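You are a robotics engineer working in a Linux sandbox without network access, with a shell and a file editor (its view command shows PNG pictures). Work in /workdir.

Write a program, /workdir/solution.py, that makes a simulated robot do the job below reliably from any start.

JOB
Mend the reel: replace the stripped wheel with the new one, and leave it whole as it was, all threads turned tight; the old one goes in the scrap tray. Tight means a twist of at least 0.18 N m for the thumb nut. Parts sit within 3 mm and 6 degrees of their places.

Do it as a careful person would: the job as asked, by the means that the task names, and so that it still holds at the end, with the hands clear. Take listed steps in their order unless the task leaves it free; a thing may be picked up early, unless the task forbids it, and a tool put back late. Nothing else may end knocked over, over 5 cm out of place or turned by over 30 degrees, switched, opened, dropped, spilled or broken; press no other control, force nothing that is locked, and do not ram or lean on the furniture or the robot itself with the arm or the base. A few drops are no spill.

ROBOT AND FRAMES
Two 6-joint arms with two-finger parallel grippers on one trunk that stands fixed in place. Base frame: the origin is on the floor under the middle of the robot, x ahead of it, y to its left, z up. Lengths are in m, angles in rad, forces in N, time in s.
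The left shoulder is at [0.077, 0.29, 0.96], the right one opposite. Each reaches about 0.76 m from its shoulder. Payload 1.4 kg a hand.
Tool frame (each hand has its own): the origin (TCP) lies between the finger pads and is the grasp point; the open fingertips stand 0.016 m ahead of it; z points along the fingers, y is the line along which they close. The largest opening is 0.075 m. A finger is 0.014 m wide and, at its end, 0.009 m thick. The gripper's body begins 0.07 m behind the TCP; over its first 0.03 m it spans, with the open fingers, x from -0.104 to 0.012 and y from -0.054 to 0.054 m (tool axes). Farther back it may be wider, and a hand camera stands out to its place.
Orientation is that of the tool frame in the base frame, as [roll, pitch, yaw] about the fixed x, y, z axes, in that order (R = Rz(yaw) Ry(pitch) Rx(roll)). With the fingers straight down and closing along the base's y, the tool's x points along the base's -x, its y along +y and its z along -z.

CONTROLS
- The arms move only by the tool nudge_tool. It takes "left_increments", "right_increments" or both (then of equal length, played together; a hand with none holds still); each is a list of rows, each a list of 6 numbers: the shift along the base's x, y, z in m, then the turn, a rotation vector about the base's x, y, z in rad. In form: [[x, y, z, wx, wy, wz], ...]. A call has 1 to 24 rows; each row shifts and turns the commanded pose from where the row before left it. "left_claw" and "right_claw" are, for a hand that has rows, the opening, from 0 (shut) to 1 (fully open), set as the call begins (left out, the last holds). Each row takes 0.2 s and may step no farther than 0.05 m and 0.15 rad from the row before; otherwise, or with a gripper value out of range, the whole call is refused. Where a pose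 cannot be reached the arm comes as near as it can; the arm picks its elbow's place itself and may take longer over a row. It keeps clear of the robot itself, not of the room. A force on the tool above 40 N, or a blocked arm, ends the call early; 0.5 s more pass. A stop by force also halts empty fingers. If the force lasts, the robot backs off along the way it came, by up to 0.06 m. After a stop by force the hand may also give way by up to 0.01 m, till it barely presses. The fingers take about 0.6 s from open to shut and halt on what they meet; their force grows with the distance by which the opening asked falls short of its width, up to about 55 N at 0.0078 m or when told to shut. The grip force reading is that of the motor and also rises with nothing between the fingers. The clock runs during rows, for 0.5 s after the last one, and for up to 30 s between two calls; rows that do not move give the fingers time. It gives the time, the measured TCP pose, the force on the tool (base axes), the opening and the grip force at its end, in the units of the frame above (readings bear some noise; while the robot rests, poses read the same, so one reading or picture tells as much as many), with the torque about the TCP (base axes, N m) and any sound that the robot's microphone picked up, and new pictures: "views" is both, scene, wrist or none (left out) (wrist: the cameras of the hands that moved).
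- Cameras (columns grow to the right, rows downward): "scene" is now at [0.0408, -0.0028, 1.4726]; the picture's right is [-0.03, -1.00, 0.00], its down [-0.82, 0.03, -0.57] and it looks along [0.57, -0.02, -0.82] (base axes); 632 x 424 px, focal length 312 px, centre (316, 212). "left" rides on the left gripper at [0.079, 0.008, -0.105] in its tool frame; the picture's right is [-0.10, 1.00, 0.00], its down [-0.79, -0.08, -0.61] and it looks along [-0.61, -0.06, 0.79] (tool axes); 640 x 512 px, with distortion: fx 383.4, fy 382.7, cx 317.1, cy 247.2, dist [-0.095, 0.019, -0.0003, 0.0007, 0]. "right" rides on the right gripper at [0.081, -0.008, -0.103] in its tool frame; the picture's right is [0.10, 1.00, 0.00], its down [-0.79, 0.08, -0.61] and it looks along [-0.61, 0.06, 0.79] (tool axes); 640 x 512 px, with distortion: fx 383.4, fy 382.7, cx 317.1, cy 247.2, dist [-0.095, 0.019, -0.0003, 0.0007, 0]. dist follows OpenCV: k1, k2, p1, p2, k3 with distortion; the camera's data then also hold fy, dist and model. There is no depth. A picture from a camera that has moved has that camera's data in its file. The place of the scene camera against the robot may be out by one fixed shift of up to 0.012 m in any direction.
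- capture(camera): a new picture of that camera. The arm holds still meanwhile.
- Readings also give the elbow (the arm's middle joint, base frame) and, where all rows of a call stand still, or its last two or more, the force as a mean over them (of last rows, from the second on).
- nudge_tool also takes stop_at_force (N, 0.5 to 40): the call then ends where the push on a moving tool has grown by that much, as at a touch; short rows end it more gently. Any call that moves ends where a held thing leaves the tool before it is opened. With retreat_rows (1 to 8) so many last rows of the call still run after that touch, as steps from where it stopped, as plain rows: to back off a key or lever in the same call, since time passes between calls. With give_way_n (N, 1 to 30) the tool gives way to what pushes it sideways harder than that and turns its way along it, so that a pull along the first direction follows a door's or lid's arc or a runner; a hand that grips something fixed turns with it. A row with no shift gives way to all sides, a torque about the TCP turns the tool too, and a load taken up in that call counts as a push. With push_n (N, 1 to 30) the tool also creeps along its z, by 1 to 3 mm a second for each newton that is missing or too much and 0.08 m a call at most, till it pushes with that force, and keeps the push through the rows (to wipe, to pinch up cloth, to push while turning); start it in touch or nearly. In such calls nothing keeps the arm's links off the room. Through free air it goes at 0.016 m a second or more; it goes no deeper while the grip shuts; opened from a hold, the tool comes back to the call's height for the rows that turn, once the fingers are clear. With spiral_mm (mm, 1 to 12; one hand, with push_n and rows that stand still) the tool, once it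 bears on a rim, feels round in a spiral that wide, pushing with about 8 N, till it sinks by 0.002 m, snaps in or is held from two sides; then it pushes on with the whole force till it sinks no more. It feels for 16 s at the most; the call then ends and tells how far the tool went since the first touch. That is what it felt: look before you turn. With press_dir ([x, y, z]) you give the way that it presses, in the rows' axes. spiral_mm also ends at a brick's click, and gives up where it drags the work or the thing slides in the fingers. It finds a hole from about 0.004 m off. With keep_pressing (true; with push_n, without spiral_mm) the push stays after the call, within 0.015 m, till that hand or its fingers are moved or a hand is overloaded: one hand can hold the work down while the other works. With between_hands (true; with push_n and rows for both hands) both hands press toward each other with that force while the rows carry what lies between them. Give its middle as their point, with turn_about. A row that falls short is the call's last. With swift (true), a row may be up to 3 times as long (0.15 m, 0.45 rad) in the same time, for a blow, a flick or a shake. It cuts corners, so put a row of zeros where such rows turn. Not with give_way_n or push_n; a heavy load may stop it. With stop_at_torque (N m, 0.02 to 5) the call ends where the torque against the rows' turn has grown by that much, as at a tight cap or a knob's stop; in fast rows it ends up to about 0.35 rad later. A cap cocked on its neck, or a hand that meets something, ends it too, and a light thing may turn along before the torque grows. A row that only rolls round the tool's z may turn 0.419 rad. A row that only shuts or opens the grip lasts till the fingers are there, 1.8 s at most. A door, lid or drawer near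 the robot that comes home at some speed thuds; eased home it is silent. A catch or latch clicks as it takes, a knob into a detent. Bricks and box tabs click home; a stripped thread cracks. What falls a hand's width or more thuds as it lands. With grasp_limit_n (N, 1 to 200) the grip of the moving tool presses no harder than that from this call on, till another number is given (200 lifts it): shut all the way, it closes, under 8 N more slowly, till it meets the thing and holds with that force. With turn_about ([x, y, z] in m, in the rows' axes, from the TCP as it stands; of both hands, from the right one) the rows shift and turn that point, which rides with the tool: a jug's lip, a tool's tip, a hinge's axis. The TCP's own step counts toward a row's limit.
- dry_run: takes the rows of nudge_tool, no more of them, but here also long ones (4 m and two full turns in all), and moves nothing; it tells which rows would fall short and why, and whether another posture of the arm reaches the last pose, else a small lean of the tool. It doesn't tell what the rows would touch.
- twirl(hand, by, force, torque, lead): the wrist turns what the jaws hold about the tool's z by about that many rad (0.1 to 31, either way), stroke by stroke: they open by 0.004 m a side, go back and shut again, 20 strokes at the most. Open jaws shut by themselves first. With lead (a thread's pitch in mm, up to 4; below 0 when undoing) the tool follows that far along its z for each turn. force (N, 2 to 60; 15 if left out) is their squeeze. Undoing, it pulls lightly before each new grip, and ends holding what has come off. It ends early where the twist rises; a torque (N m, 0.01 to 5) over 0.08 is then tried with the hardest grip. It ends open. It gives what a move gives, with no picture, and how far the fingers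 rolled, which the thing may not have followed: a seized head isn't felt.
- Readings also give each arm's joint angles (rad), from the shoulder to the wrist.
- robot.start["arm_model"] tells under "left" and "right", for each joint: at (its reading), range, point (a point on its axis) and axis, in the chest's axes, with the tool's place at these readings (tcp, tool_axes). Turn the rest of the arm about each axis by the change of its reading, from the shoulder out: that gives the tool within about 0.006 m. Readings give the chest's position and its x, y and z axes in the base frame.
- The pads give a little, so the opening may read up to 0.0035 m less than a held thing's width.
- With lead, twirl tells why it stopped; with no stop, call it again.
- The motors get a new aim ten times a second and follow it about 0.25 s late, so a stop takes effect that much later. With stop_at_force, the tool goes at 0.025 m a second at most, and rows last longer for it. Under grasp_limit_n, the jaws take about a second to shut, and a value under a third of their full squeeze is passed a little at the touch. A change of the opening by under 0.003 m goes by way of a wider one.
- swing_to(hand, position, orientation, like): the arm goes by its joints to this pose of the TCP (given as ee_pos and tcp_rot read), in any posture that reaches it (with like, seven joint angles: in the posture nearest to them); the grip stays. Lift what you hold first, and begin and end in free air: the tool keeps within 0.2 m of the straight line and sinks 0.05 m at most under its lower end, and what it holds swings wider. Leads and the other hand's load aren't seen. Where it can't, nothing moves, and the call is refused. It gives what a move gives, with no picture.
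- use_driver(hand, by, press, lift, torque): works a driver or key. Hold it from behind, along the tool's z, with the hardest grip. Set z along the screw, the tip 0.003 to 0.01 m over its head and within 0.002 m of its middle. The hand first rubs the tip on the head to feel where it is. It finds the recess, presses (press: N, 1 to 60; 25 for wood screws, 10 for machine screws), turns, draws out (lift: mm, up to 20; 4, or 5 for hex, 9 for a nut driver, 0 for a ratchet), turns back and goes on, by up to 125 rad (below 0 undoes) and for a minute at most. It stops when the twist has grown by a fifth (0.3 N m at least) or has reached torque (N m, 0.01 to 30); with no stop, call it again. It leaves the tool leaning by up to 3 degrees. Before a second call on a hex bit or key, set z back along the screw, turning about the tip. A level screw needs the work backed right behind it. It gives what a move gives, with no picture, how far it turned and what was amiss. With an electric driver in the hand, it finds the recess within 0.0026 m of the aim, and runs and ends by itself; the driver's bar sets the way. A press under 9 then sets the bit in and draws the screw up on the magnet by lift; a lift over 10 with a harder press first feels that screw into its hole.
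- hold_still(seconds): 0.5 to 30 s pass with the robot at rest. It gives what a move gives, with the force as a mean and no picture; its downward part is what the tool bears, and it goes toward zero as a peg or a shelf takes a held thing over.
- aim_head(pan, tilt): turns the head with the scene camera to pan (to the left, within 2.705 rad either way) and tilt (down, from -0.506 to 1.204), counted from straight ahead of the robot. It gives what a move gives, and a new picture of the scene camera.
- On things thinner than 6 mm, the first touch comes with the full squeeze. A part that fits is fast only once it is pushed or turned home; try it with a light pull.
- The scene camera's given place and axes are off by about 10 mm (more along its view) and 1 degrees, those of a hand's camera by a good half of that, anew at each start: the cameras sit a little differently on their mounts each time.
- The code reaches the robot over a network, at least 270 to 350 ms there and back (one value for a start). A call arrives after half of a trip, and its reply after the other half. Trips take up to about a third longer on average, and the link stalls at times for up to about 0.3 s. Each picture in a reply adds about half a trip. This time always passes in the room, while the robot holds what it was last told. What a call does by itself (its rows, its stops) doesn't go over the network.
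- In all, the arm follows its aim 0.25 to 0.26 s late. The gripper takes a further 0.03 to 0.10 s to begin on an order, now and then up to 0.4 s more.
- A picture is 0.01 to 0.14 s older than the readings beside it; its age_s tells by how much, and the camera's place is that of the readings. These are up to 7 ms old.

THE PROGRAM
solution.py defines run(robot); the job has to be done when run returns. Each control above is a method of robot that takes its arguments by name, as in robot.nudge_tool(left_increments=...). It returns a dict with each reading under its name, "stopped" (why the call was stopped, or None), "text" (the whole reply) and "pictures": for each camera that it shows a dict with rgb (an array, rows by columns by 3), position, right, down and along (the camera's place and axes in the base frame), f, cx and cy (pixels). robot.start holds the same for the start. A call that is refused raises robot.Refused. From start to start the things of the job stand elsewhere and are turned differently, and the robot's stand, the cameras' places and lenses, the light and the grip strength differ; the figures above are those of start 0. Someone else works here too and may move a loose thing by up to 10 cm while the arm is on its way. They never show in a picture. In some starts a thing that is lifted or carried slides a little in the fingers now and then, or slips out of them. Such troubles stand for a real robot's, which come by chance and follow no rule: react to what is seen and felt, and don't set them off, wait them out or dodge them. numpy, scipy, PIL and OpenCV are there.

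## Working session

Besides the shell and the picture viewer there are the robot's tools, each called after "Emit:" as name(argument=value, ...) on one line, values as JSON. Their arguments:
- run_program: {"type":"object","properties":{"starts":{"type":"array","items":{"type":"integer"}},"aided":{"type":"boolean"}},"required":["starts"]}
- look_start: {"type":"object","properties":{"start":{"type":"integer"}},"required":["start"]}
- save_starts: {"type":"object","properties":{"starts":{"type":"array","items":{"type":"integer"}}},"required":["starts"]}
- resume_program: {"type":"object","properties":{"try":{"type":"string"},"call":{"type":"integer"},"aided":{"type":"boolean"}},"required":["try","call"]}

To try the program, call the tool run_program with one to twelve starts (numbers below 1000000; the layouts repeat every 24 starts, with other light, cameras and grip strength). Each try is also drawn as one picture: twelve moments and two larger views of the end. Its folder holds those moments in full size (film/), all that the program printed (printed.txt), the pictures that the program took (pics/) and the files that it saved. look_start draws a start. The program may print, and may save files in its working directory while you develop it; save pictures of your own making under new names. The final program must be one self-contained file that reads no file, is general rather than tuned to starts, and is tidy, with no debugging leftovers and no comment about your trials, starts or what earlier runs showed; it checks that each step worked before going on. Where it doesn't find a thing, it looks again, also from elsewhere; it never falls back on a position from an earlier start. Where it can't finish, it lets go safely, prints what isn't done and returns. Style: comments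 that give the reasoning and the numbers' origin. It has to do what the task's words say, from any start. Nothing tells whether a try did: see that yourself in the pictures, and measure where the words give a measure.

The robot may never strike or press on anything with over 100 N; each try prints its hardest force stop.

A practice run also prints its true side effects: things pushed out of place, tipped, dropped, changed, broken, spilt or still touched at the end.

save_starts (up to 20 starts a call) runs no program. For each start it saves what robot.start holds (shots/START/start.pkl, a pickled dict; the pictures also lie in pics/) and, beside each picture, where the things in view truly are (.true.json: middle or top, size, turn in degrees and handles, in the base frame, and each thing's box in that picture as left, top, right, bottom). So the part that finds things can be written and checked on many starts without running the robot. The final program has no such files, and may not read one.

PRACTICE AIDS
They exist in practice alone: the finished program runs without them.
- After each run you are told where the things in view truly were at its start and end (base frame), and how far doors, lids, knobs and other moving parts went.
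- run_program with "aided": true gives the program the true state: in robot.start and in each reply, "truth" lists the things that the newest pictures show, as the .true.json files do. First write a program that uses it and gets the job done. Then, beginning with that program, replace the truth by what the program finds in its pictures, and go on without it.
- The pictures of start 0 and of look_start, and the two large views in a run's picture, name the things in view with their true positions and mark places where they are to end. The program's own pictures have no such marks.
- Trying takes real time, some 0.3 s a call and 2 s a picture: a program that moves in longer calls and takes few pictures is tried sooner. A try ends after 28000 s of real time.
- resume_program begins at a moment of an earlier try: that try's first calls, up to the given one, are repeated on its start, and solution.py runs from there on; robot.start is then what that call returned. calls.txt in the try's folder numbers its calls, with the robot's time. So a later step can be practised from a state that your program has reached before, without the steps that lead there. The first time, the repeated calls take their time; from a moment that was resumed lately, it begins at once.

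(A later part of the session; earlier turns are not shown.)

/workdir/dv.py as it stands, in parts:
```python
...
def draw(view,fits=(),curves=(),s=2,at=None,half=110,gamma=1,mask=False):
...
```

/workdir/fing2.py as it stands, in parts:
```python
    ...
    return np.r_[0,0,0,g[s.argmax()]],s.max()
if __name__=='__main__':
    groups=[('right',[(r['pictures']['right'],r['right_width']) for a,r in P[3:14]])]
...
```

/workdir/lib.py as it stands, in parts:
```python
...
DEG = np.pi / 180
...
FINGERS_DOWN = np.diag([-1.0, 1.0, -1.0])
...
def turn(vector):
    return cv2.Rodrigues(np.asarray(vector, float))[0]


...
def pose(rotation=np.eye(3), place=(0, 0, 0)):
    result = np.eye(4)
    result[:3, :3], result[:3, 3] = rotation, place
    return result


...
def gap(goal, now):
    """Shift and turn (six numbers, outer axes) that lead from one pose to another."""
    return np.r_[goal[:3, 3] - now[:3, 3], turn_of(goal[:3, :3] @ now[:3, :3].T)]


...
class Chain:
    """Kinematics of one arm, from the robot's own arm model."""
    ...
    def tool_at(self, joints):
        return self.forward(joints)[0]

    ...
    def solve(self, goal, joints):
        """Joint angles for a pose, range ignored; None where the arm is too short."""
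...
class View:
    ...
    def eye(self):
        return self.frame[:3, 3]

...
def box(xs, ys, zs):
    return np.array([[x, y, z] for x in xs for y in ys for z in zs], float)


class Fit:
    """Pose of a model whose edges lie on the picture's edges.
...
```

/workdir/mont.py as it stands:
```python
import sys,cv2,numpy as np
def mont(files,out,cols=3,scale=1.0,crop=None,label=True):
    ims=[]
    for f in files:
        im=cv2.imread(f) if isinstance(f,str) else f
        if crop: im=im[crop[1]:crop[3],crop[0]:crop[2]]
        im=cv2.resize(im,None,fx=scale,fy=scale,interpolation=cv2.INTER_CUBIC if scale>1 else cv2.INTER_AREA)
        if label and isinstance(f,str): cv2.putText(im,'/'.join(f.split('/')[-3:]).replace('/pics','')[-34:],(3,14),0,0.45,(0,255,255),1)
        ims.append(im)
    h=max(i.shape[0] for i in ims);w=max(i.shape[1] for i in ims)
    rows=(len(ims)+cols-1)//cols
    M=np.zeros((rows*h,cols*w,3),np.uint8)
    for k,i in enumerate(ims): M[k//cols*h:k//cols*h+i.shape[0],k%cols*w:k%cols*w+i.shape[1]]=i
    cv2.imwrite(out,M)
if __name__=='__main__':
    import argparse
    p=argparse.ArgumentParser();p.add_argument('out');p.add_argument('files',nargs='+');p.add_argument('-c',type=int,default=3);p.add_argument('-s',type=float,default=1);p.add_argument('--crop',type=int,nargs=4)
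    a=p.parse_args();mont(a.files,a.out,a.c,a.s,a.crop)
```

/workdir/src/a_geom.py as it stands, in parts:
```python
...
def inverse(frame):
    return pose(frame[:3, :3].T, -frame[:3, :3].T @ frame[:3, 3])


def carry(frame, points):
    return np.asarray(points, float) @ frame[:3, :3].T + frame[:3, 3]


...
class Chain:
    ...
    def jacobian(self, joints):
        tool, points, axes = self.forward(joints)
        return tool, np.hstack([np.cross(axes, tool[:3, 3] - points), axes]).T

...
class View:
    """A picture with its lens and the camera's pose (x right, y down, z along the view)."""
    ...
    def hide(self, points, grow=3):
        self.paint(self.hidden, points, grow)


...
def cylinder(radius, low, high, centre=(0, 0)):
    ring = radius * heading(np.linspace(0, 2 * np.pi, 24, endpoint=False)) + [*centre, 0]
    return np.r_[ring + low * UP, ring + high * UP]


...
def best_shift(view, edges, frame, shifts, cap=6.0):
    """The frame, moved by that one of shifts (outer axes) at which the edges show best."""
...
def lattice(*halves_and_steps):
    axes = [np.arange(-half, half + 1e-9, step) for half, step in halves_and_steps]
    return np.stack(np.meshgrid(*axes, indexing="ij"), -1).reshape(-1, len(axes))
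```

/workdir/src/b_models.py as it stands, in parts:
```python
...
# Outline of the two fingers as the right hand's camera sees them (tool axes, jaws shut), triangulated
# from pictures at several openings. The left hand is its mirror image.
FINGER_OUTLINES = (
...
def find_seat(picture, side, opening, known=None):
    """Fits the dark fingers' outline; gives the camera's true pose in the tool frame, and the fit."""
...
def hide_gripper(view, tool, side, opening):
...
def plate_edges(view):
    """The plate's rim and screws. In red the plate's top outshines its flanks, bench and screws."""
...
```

```bash
cd /workdir; cat lib.py > solution.py; cat >> solution.py <<'E'
import pickle
np.set_printoptions(precision=2,suppress=True,linewidth=200)
def rpose(r,h): return pose(Rotation.from_euler('xyz',r[h+'_tcp_rot']).as_matrix(),r[h+'_ee_pos'])
def run(robot):
    log=[('start',None,robot.start)]
    cmd={h:rpose(robot.start,h) for h in ('left','right')}
    def go(h,T,views='none',claw=None,step=0.03,hold=0,tag='go',**k):
        g=gap(T,cmd[h])
        n=int(max(np.ceil(np.linalg.norm(g[:3])/step),np.ceil(np.linalg.norm(g[3:])/0.1),1))
        kw={h+'_increments':[list(g/n)]*n+[[0]*6]*hold}
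        if claw is not None: kw[h+'_claw']=claw
        r=robot.nudge_tool(views=views,**kw,**k)
        cmd[h]=T.copy(); log.append((tag,(h,T.copy()),r))
        if 'short' in r['text'] or r['stopped']: print(r['text'])
        return r
    c=np.array([t for t in robot.start['truth'] if t['name']=='reel lid'][0]['centre'])
    h='left' if c[1]>0 else 'right'; s=1 if h=='left' else -1
    go('left',pose(FINGERS_DOWN,[0.28,0.35,1.0])); go('right',pose(FINGERS_DOWN,[0.28,-0.35,1.0]),'scene')
    az=np.arctan2(c[1]-s*0.3,c[0]-0.06)
    R=turn([0,0,az+s*95*DEG])@FINGERS_DOWN
    go(h,pose(R,[0.35,s*0.25,0.92]))
    r=go(h,pose(R,[c[0],c[1],0.85]),'wrist')
    ch=Chain(robot.start,h); q=ch.solve(cmd[h],np.array(r[h+'_joint angles'])[ch.used]); print(q)
    d=np.array([1,-1,1,1,1,1])*0.003
    for k,sg in enumerate([1]*8+[-1]*16+[1]*16+[-1]*8):
        q=q+sg*d; go(h,ch.tool_at(q),'wrist' if k%2 else 'none',tag='play')
    pickle.dump(log,open('log.pkl','wb'))
E
```

```text
(no output)
```

Emit:
run_program(starts=[0,1,8,20], aided=true)

```text
start 0: the program ran to its end; ended at 64 s after 52 calls; force stops 0; side effects: none; picture: runs/008_start0/film.png
truly, at the start (base frame, m): reel case middle [0.501, 0.03, 0.785], turned -90.0 degrees; new wheel middle [0.548, -0.18, 0.752], turned 139.0 degrees; reel lid middle [0.49, 0.03, 0.79], turned -90.0 degrees; thumb nut middle [0.49, 0.03, 0.809], turned -90.0 degrees; scrap tray top [0.6, 0.22, 0.744], turned -90.0 degrees; scrap tray middle [0.6, 0.22, 0.755], turned -90.0 degrees
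truly, at the end (base frame, m): reel case middle [0.501, 0.03, 0.785], turned -90.0 degrees; new wheel middle [0.548, -0.18, 0.752], turned 139.0 degrees; reel lid middle [0.49, 0.03, 0.79], turned -90.0 degrees; thumb nut middle [0.49, 0.03, 0.809], turned -90.0 degrees; scrap tray top [0.6, 0.22, 0.744], turned -90.0 degrees; scrap tray middle [0.6, 0.22, 0.755], turned -90.0 degrees; leaflet middle [0.785, -0.07, 0.873], turned -93.0 degrees
[0.47 1.09 0.69 1.36 1.57 1.57]

start 1: the program ran to its end; ended at 64 s after 52 calls; force stops 0; side effects: none; picture: runs/008_start1/film.png
truly, at the start (base frame, m): reel case middle [0.501, -0.07, 0.785], turned -90.0 degrees; new wheel middle [0.548, -0.223, 0.752], turned 80.0 degrees; reel lid middle [0.49, -0.07, 0.79], turned -90.0 degrees; thumb nut middle [0.49, -0.07, 0.809], turned -90.0 degrees; scrap tray top [0.6, 0.12, 0.744], turned -90.0 degrees; scrap tray middle [0.6, 0.12, 0.755], turned -90.0 degrees; leaflet middle [0.721, -0.19, 0.873], turned -88.0 degrees
truly, at the end (base frame, m): reel case middle [0.501, -0.07, 0.785], turned -90.0 degrees; new wheel middle [0.548, -0.223, 0.752], turned 80.0 degrees; reel lid middle [0.49, -0.07, 0.79], turned -90.0 degrees; thumb nut middle [0.49, -0.07, 0.809], turned -90.0 degrees; scrap tray top [0.6, 0.12, 0.744], turned -90.0 degrees; scrap tray middle [0.6, 0.12, 0.755], turned -90.0 degrees; leaflet middle [0.721, -0.19, 0.873], turned -88.0 degrees
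[0.4  0.95 0.96 1.24 1.57 1.57]

start 8: the program ran to its end; ended at 67 s after 52 calls; force stops 0; side effects: none; picture: runs/008_start8/film.png
truly, at the start (base frame, m): reel case middle [0.401, -0.17, 0.785], turned -90.0 degrees; new wheel middle [0.318, -0.293, 0.752], turned 53.0 degrees; reel lid middle [0.39, -0.17, 0.79], turned -90.0 degrees; thumb nut middle [0.39, -0.17, 0.809], turned -90.0 degrees; scrap tray top [0.5, 0.02, 0.744], turned -90.0 degrees; scrap tray middle [0.5, 0.02, 0.755], turned -90.0 degrees; leaflet middle [0.612, -0.28, 0.873], turned -88.0 degrees
truly, at the end (base frame, m): reel case middle [0.401, -0.17, 0.785], turned -90.0 degrees; new wheel middle [0.318, -0.293, 0.752], turned 53.0 degrees; reel lid middle [0.39, -0.17, 0.79], turned -90.0 degrees; thumb nut middle [0.39, -0.17, 0.809], turned -90.0 degrees; scrap tray top [0.5, 0.02, 0.744], turned -90.0 degrees; scrap tray middle [0.5, 0.02, 0.755], turned -90.0 degrees; leaflet middle [0.612, -0.28, 0.873], turned -88.0 degrees
[0.25 0.42 1.85 0.88 1.57 1.53]

start 20: the program ran to its end; ended at 68 s after 52 calls; force stops 0; side effects: none; picture: runs/008_start20/film.png
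truly, at the start (base frame, m): reel case middle [0.501, 0.03, 0.785], turned -90.0 degrees; new wheel middle [0.623, 0.092, 0.752], turned 156.0 degrees; reel lid middle [0.49, 0.03, 0.79], turned -90.0 degrees; thumb nut middle [0.49, 0.03, 0.809], turned -90.0 degrees; scrap tray top [0.6, 0.22, 0.744], turned -90.0 degrees; scrap tray middle [0.6, 0.22, 0.755], turned -90.0 degrees
truly, at the end (base frame, m): reel case middle [0.501, 0.03, 0.785], turned -90.0 degrees; new wheel middle [0.623, 0.092, 0.752], turned 156.0 degrees; reel lid middle [0.49, 0.03, 0.79], turned -90.0 degrees; thumb nut middle [0.49, 0.03, 0.809], turned -90.0 degrees; scrap tray top [0.6, 0.22, 0.744], turned -90.0 degrees; scrap tray middle [0.6, 0.22, 0.755], turned -90.0 degrees; leaflet middle [0.786, -0.019, 0.873], turned -93.0 degrees
[0.47 1.09 0.7  1.36 1.57 1.57]
```

```bash
cd /workdir; python3 -c "import matplotlib" ; cat > t3.py <<'E'
from dv import *
import sys
def joints(ch,r,h):
    q0=np.array(r[h+'_joint angles'])[ch.used]; T,J=ch.jacobian(q0); w=np.r_[[1/1e-4]*3,[1/6e-4]*3]
    A=np.r_[J*w[:,None],np.eye(6)/7e-4]; b=np.r_[gap(rpose(r,h),T)*w,np.zeros(6)]
    return q0+np.linalg.lstsq(A,b,rcond=None)[0]
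def plot(series,name,W=300,H=260):
    rows=[]
    for row in series:
        ims=[]
        for (xs,ys,lab) in row:
            im=np.full((H,W,3),255,np.uint8); P=lambda x,y:(int(W/2+x*W/2/0.03),int(H/2-y*H/2/0.03))
            for g in np.arange(-0.03,0.031,0.01): cv2.line(im,P(g,-1),P(g,1),(220,)*3);cv2.line(im,P(-1,g),P(1,g),(220,)*3)
            for (x,y),col in zip(zip(xs,ys),((255,0,0),(0,0,255))):
                pts=np.array([P(a,b) for a,b in zip(x,y)]); cv2.polylines(im,[pts],False,col,1)
                for p in pts: cv2.circle(im,tuple(int(v) for v in p),1,col,-1)
            cv2.putText(im,lab,(3,12),0,0.45,(0,0,0)); cv2.rectangle(im,(0,0),(W-1,H-1),(0,0,0)); ims.append(im)
        rows.append(np.hstack(ims))
    cv2.imwrite(name,np.vstack(rows))
if __name__=='__main__':
  S=[];ims=[]
  for s in (0,1,8,20):
    log=pickle.load(open(f'runs/008_start{s}/log.pkl','rb')); st=log[0][2]; h=log[-1][1][0]; ch=Chain(st,h)
    c=[t for t in st['truth'] if t['name']=='reel lid'][0]['centre']; jig=pose(place=[c[0],c[1],.74])
    seat,f=find_seat(st['pictures'][h],h,0.075)
    Q=[];C=[];QT=[];CT=[]
    for tag,(h,T),r in log[4:]:
        q=joints(ch,r,h); Q.append(q); C.append(ch.solve(T,q))
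        if r.get('pictures'):
            tool=ch.tool_at(q); v=View(r['pictures'][h],tool@seat); hide_gripper(v,tool,h,0.075); E=plate_edges(v)
            stt=best_shift(v,E,jig,lattice((0.025,0.001),(0.025,0.001),(0.015,0.005)))
            f=Fit(v,lambda fr:E,jig,[0.02]*3+[0.08]*3,(12,8,5,3),start=stt)
            v.hide(carry(f.frame,cylinder(0.041,0.014,0.047)));v.hide(carry(f.frame,cylinder(0.014,0.04,0.077)));v.hide(carry(f.frame,box((0.04,0.064),(-.027,.027),(0.014,0.034))))
            f=Fit(v,lambda fr:E,jig,[0.02]*3+[0.08]*3,(3,2,2),start=f.frame)
            QT.append(ch.solve(jig@inverse(f.frame)@tool,q)-q); CT.append(C[-1])
    ims.append(draw(v,[f],s=1))
    Q,C,QT,CT=map(np.array,(Q,C,QT,CT)); print(s,'off',QT.mean(0)/DEG,'sd',QT.std(0)/DEG,f.count,f.share)
    S.append([((C[:,j]-C[0,j],CT[:,j]-C[0,j]),(Q[:,j]-C[0,j],(QT[:,j]-QT[:,j].mean())*3),f's{s} j{j+1}') for j in range(6)])
  plot(S,'v/a.png'); mont(ims,'v/b.png',2)
E
python3 t3.py
```

```text
0 off [ 1.01 -4.28  7.61 -5.89  1.03 -0.4 ] sd [0.15 0.3  0.53 0.29 0.07 0.06] 108 0.9908256880733946
1 off [ 1.02 -4.55  7.82 -6.64  1.41  3.53] sd [0.16 0.2  0.34 0.21 0.09 0.07] 95 0.9134615384615384
8 off [ 0.45 -2.88  3.58 -3.64  0.49  3.56] sd [1.55 0.36 0.17 0.19 2.14 1.14] 82 0.9318181818181818
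20 off [ 0.1  -0.47  0.86 -0.61  0.47 -0.33] sd [0.16 0.14 0.27 0.15 0.08 0.07] 107 1.0Traceback (most recent call last):
  File "<string>", line 1, in <module>
    import matplotlib
ModuleNotFoundError: No module named 'matplotlib'
```

View /workdir/v/a.png

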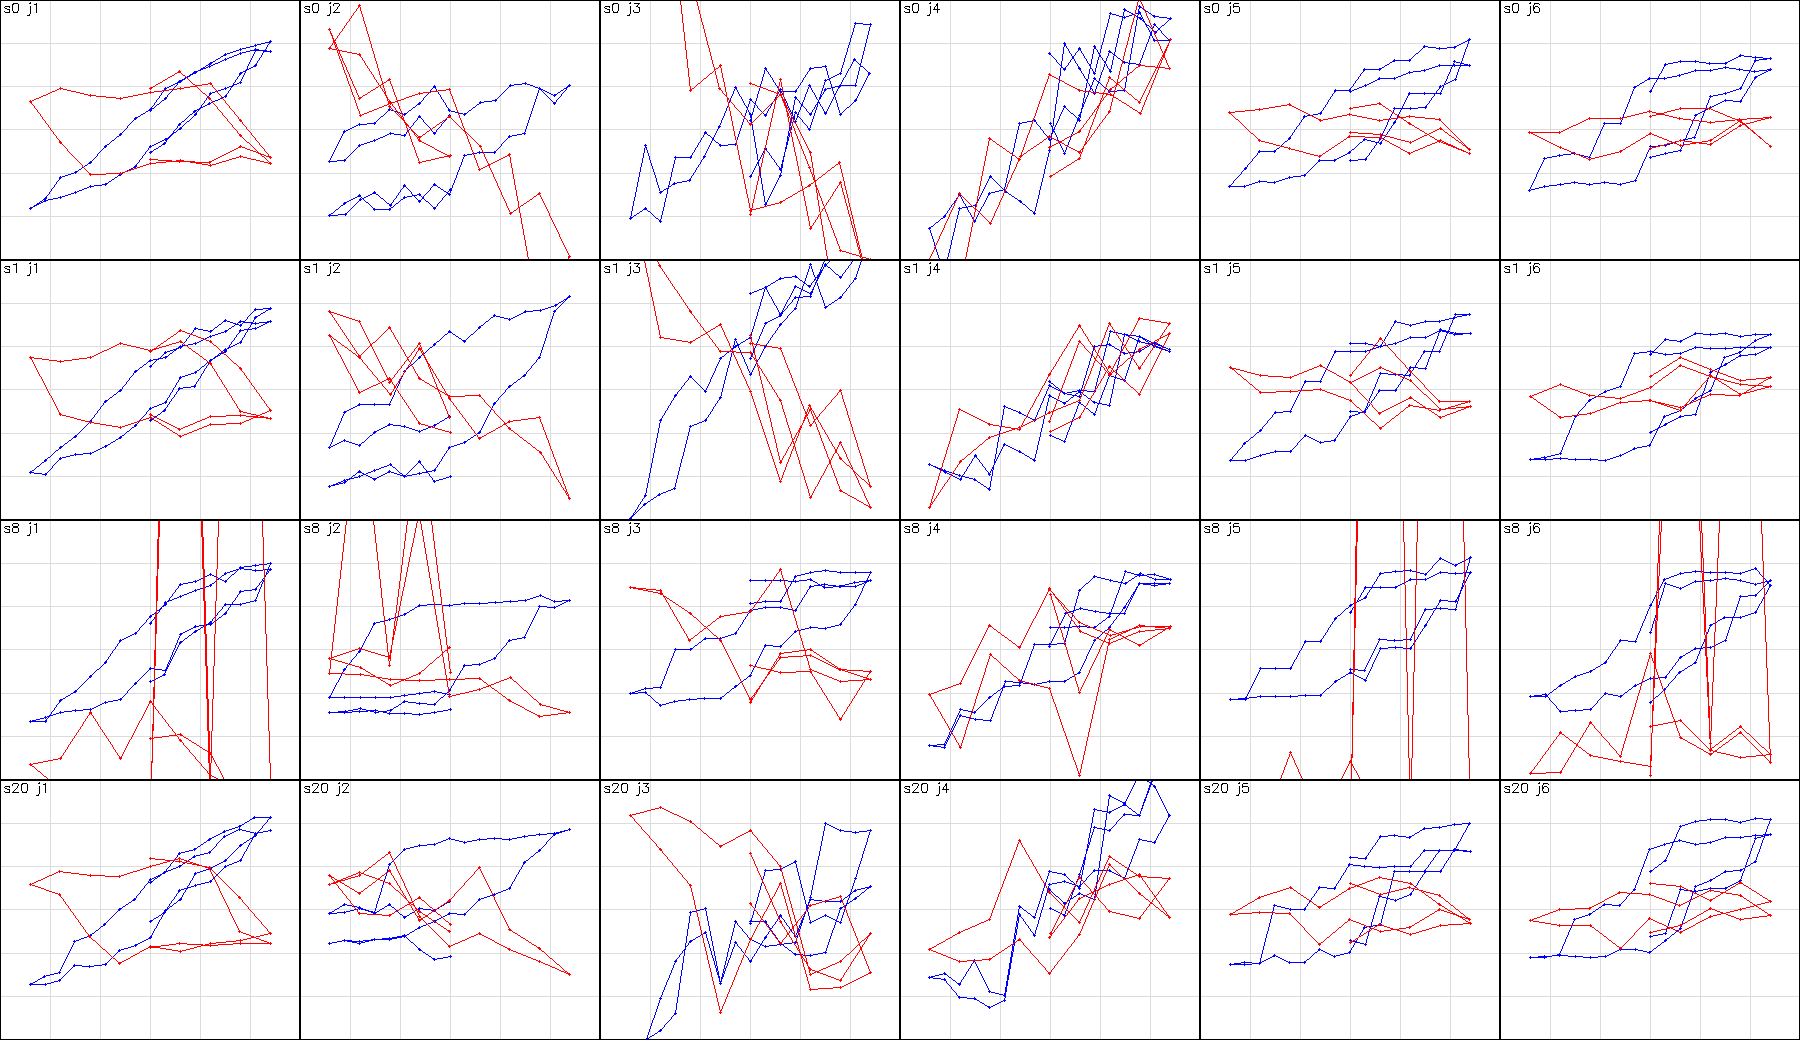

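View /workdir/v/b.png

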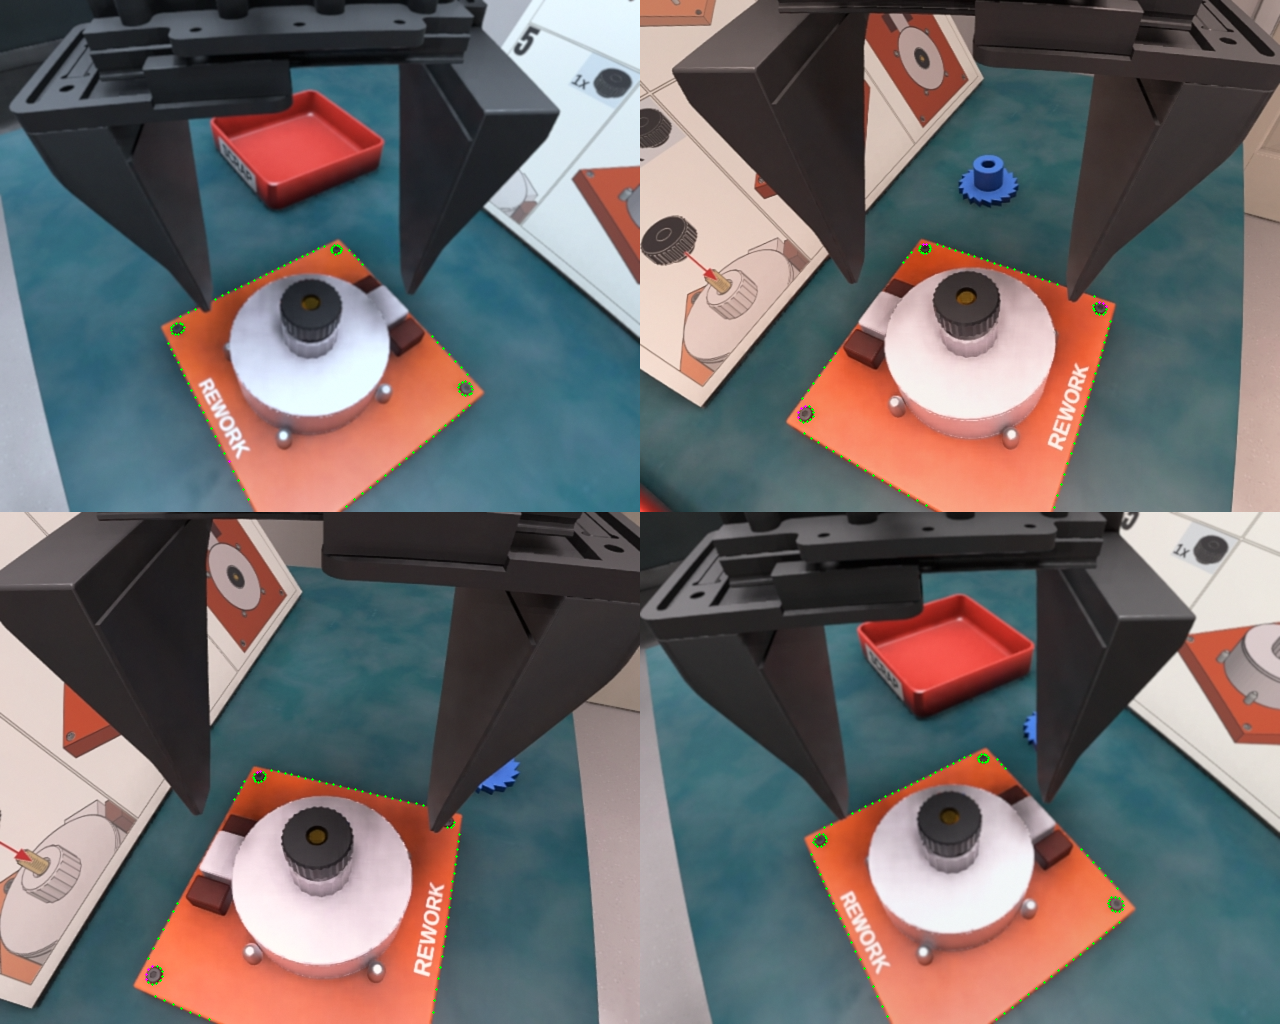

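```bash
cd /workdir && ls && cat build.sh && cat src/a_geom.py
```

```text
ba1.py
build.sh
camu.py
cs5.pkl
dv.py
fing.pkl
fing.py
fing2.py
kin.py
lib.py
meas.py
mont.py
o5.pkl
pics
runs
shots
solution.py
src
start0
t1.py
t2.py
t3.py
tab.py
v
#!/bin/bash
cd /workdir; cat src/[a-z]_*.py > lib.py
import cv2
import numpy as np
from scipy import ndimage
from scipy.spatial.transform import Rotation

MM = 0.001
DEG = np.pi / 180
UP = np.array([0.0, 0.0, 1.0])
FINGERS_DOWN = np.diag([-1.0, 1.0, -1.0])


# ------------------------------------------------------------------------------ geometry

def turn(vector):
    return cv2.Rodrigues(np.asarray(vector, float))[0]


def turn_of(matrix):
    return Rotation.from_matrix(matrix).as_rotvec()


def pose(rotation=np.eye(3), place=(0, 0, 0)):
    result = np.eye(4)
    result[:3, :3], result[:3, 3] = rotation, place
    return result


def inverse(frame):
    return pose(frame[:3, :3].T, -frame[:3, :3].T @ frame[:3, 3])


def carry(frame, points):
    return np.asarray(points, float) @ frame[:3, :3].T + frame[:3, 3]


def gap(goal, now):
    """Shift and turn (six numbers, outer axes) that lead from one pose to another."""
    return np.r_[goal[:3, 3] - now[:3, 3], turn_of(goal[:3, :3] @ now[:3, :3].T)]


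def moved(frame, step):
    return pose(turn(step[3:]) @ frame[:3, :3], frame[:3, 3] + step[:3])


def unit(vectors):
    vectors = np.asarray(vectors, float)
    return vectors / np.maximum(np.linalg.norm(vectors, axis=-1, keepdims=True), 1e-12)


def squared_up(matrix):
    return Rotation.from_matrix(matrix).as_matrix()


def wrapped(angle):
    return (angle + np.pi) % (2 * np.pi) - np.pi


def heading(angle):
    return np.stack([np.cos(angle), np.sin(angle), np.zeros_like(angle)], -1)


class Chain:
    """Kinematics of one arm, from the robot's own arm model."""

    def __init__(self, start, side):
        model = start["arm_model"][side]
        self.used = [i for i, (low, high) in enumerate(model["range"]) if high > low]
        self.zero = np.array(model["at"])[self.used]
        self.low, self.high = np.array(model["range"])[self.used].T
        self.points = np.array(model["point"])[self.used] + start["chest position"]
        self.axes = unit(np.array(model["axis"])[self.used])
        self.tool = pose(squared_up(np.array(model["tool_axes"]).T),
                         np.add(model["tcp"], start["chest position"]))

    def forward(self, joints):
        """Tool pose, and the place and direction of every joint's axis."""
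        frame, points, axes = np.eye(4), [], []
        for axis, point, angle in zip(self.axes, self.points, joints - self.zero):
            points.append(carry(frame, point))
            axes.append(frame[:3, :3] @ axis)
            rotation = turn(axis * angle)
            frame = frame @ pose(rotation, point - rotation @ point)
        return frame @ self.tool, np.array(points), np.array(axes)

    def tool_at(self, joints):
        return self.forward(joints)[0]

    def jacobian(self, joints):
        tool, points, axes = self.forward(joints)
        return tool, np.hstack([np.cross(axes, tool[:3, 3] - points), axes]).T

    def solve(self, goal, joints):
        """Joint angles for a pose, range ignored; None where the arm is too short."""
        joints = np.array(joints, float)
        for _ in range(50):
            tool, jacobian = self.jacobian(joints)
            error = gap(goal, tool)
            if np.abs(error).max() < 1e-6:
                return joints
            step = np.linalg.solve(jacobian.T @ jacobian + 1e-6 * np.eye(6), jacobian.T @ error)
            joints += step * min(1.0, 0.3 / np.abs(step).max())
        return None

    def slack(self, joints):
        """Angle left to the nearest end of any joint's range."""
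        return -1.0 if joints is None else np.minimum(joints - self.low, self.high - joints).min()


class View:
    """A picture with its lens and the camera's pose (x right, y down, z along the view)."""

    def __init__(self, picture, frame=None):
        self.rgb = np.asarray(picture["rgb"])[..., :3].astype(np.float32)
        self.height, self.width = self.rgb.shape[:2]
        self.lens = np.array([[picture["f"], 0, picture["cx"]],
                              [0, picture.get("fy", picture["f"]), picture["cy"]], [0, 0, 1.0]])
        self.distortion = np.array(picture.get("dist", np.zeros(5)), float)
        axes = np.array([picture["right"], picture["down"], picture["along"]]).T
        self.frame = pose(squared_up(axes), picture["position"]) if frame is None else frame
        self.hidden = np.zeros((self.height, self.width), np.uint8)

    @property
    def eye(self):
        return self.frame[:3, 3]

    def project(self, points):
        local = (np.asarray(points, float) - self.eye) @ self.frame[:3, :3]
        depth = np.maximum(local[..., 2], 1e-3)
        x, y = local[..., 0] / depth, local[..., 1] / depth
        k1, k2, p1, p2, k3 = self.distortion
        r2 = np.minimum(x * x + y * y, 2.0)  # the polynomial holds only near the picture
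        bend = 1 + r2 * (k1 + r2 * (k2 + r2 * k3))
        u = x * bend + 2 * p1 * x * y + p2 * (r2 + 2 * x * x)
        v = y * bend + 2 * p2 * x * y + p1 * (r2 + 2 * y * y)
        return np.stack([u * self.lens[0, 0] + self.lens[0, 2],
                         v * self.lens[1, 1] + self.lens[1, 2]], -1)

    def on_level(self, pixels, height):
        """Where the rays of these pixels meet a horizontal plane."""
        flat = cv2.undistortPoints(np.array(pixels, float).reshape(-1, 1, 2), self.lens,
                                   self.distortion).reshape(-1, 2)
        rays = np.c_[flat, np.ones(len(flat))] @ self.frame[:3, :3].T
        return self.eye + rays * ((height - self.eye[2]) / np.minimum(rays[:, 2], -1e-3))[:, None]

    def shows(self, pixels, border=3):
        u, v = np.moveaxis(np.round(pixels).astype(int), -1, 0)
        inside = (u >= border) & (u < self.width - border) & (v >= border) & (v < self.height - border)
        return inside & (self.hidden[v.clip(0, self.height - 1), u.clip(0, self.width - 1)] == 0)

    def paint(self, mask, points, grow=0):
        """Marks the outline of the convex body with these corners in a mask."""
        hull = cv2.convexHull(np.round(self.project(points).clip(-4000, 4000)).astype(np.int32))
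        cv2.fillConvexPoly(mask, hull, 1)
        if grow:
            cv2.polylines(mask, [hull], True, 1, 2 * grow)
        return mask

    def mask_of(self, points, grow=0):
        return self.paint(np.zeros_like(self.hidden), points, grow)

    def hide(self, points, grow=3):
        self.paint(self.hidden, points, grow)


def sample(image, pixels):
    return ndimage.map_coordinates(image, [pixels[..., 1], pixels[..., 0]], order=1, mode="nearest")


# ------------------------------------------------------------------------------ fitting outlines

class Edge:
    """Points along an edge of a model, in the model's own frame.

    along is the edge's direction and across points to the side on which image is darker. An edge
    that is not signed may have its darker side either way. least is the weakest step, in grey
    levels per pixel, that counts as the edge.
    """

    def __init__(self, points, along, across, image, signed=True, least=3.0, scatter=0.4):
        self.points, self.along, self.across = points, along, across
        self.image, self.signed, self.least, self.scatter = image, signed, least, scatter

    def only(self, keep):
        return Edge(self.points[keep], self.along[keep], self.across[keep], self.image,
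                    self.signed, self.least, self.scatter)

    def in_picture(self, view, frame):
        pixels = view.project(carry(frame, self.points))
        tangent = view.project(carry(frame, self.points + 1e-4 * self.along)) - pixels
        side = view.project(carry(frame, self.points + 1e-4 * self.across)) - pixels
        normals = unit(tangent[:, ::-1] * [-1, 1])
        return pixels, normals * np.sign((normals * side).sum(1))[:, None]

    def search(self, view, frame, reach):
        """The strongest step across each point within reach pixels, to a fraction of a pixel."""
        pixels, normals = self.in_picture(view, frame)
        offsets = np.arange(-reach - 1, reach + 1.01, 0.25)
        profile = sample(self.image, pixels[:, None] + offsets[:, None] * normals[:, None])
        step = ndimage.gaussian_filter1d(profile[:, :-4] - profile[:, 4:], 1.5, axis=1)
        step = step if self.signed else np.abs(step)
        rows, best = np.arange(len(step)), step[:, 1:-1].argmax(1) + 1
        before, peak, after = (step[rows, best + k] for k in (-1, 0, 1))
        bow = np.minimum(before - 2 * peak + after, -1e-9)
        found = pixels + (offsets[best + 2] + 0.25 * (0.5 * (before - after) / bow).clip(-1, 1))[:, None] * normals
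        visible = view.shows(pixels)
        good = visible & view.shows(found) & (peak > self.least) & (peak >= np.maximum(before, after))
        return found, normals, visible, good


def line_edge(start, end, across, count, image, **options):
    start, end = np.asarray(start, float), np.asarray(end, float)
    share = 0.08 + 0.84 * (np.arange(count)[:, None] + 0.5) / count  # corners are rounded
    return Edge(start + share * (end - start), np.tile(unit(end - start), (count, 1)),
                np.tile(across, (count, 1)), image, **options)


def round_edge(radius, height, count, image, centre=(0, 0), arc=(0, 2 * np.pi), sign=1, **options):
    """A level circle; sign is 1 where image is brighter inside it and -1 where outside."""
    radial = heading(arc[0] + (arc[1] - arc[0]) * (np.arange(count) + 0.5) / count)
    return Edge(radius * radial + [*centre, height], np.cross(UP, radial), sign * radial, image,
                **options)


def cylinder(radius, low, high, centre=(0, 0)):
    ring = radius * heading(np.linspace(0, 2 * np.pi, 24, endpoint=False)) + [*centre, 0]
    return np.r_[ring + low * UP, ring + high * UP]


def box(xs, ys, zs):
    return np.array([[x, y, z] for x in xs for y in ys for z in zs], float)


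class Fit:
    """Pose of a model whose edges lie on the picture's edges.

    edges_at(frame) gives the edges that can be seen with the model at that pose. The pose may leave
    the guess by spread (one sigma; shift and turn in the model's axes, about pivot). The search
    narrows through reaches, and edges that disagree with the rest lose their weight.
    """

    def __init__(self, view, edges_at, guess, spread, reaches, start=None, pivot=(0, 0, 0)):
        spread, pivot = np.asarray(spread, float), np.asarray(pivot, float)

        def frame_of(x):
            rotation = turn(x[3:])
            return guess @ pose(rotation, x[:3] + pivot - rotation @ pivot)

        x = np.zeros(6)
        if start is not None:
            offset = inverse(guess) @ start
            x = np.r_[carry(offset, pivot) - pivot, turn_of(offset[:3, :3])]
        for reach in reaches:
            edges = [edge for edge in edges_at(frame_of(x)) if len(edge.points)]
            found, normals, visible, good = (np.concatenate(column) for column in
                                             zip(*(edge.search(view, frame_of(x), reach) for edge in edges)))
            points = np.concatenate([edge.points for edge in edges])
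            scatter = np.concatenate([np.full(len(edge.points), edge.scatter) for edge in edges])

            def misfit(y):
                return ((view.project(carry(frame_of(y), points)) - found) * normals).sum(1)

            slopes = np.stack([(misfit(x + 1e-6 * axis) - misfit(x)) / 1e-6 for axis in np.eye(6)], 1)
            for ease in (1.0, 0.6, 0.3, 0.2, 0.2):
                error = misfit(x)
                weights = good / (1 + (error / np.maximum(ease * reach, scatter)) ** 2) ** 2 / scatter ** 2
                stiffness = slopes.T @ (slopes * weights[:, None]) + np.diag(spread ** -2)
                x = x - np.linalg.solve(stiffness, slopes.T @ (weights * error) + x / spread ** 2)
        agrees = good & (np.abs(misfit(x)) < 2.5 * scatter)
        self.frame, self.covariance = frame_of(x), np.linalg.inv(stiffness)
        self.count, self.share = int(agrees.sum()), agrees.sum() / max(visible.sum(), 1)
        self.strain = np.linalg.norm(x / spread)
        self.found, self.agrees = found[good], agrees[good]


def best_shift(view, edges, frame, shifts, cap=6.0):
    """The frame, moved by that one of shifts (outer axes) at which the edges show best."""
    score = np.zeros(len(shifts))
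    slopes = {}
    for edge in edges:
        if id(edge.image) not in slopes:
            smooth = cv2.GaussianBlur(edge.image, (0, 0), 1.5)
            slopes[id(edge.image)] = [cv2.Sobel(smooth, cv2.CV_32F, *order) / -8 for order in ((1, 0), (0, 1))]
        by_u, by_v = slopes[id(edge.image)]
        normals = edge.in_picture(view, frame)[1]
        pixels = view.project(carry(frame, edge.points)[None] + shifts[:, None])
        u, v = np.moveaxis(np.round(pixels).astype(int).clip(0, [view.width - 1, view.height - 1]), -1, 0)
        step = by_u[v, u] * normals[:, 0] + by_v[v, u] * normals[:, 1]
        step = step if edge.signed else np.abs(step)
        score += (step.clip(-cap, cap) * view.shows(pixels)).sum(1)
    return moved(frame, np.r_[shifts[score.argmax()], 0, 0, 0])


def lattice(*halves_and_steps):
    axes = [np.arange(-half, half + 1e-9, step) for half, step in halves_and_steps]
    return np.stack(np.meshgrid(*axes, indexing="ij"), -1).reshape(-1, len(axes))
```

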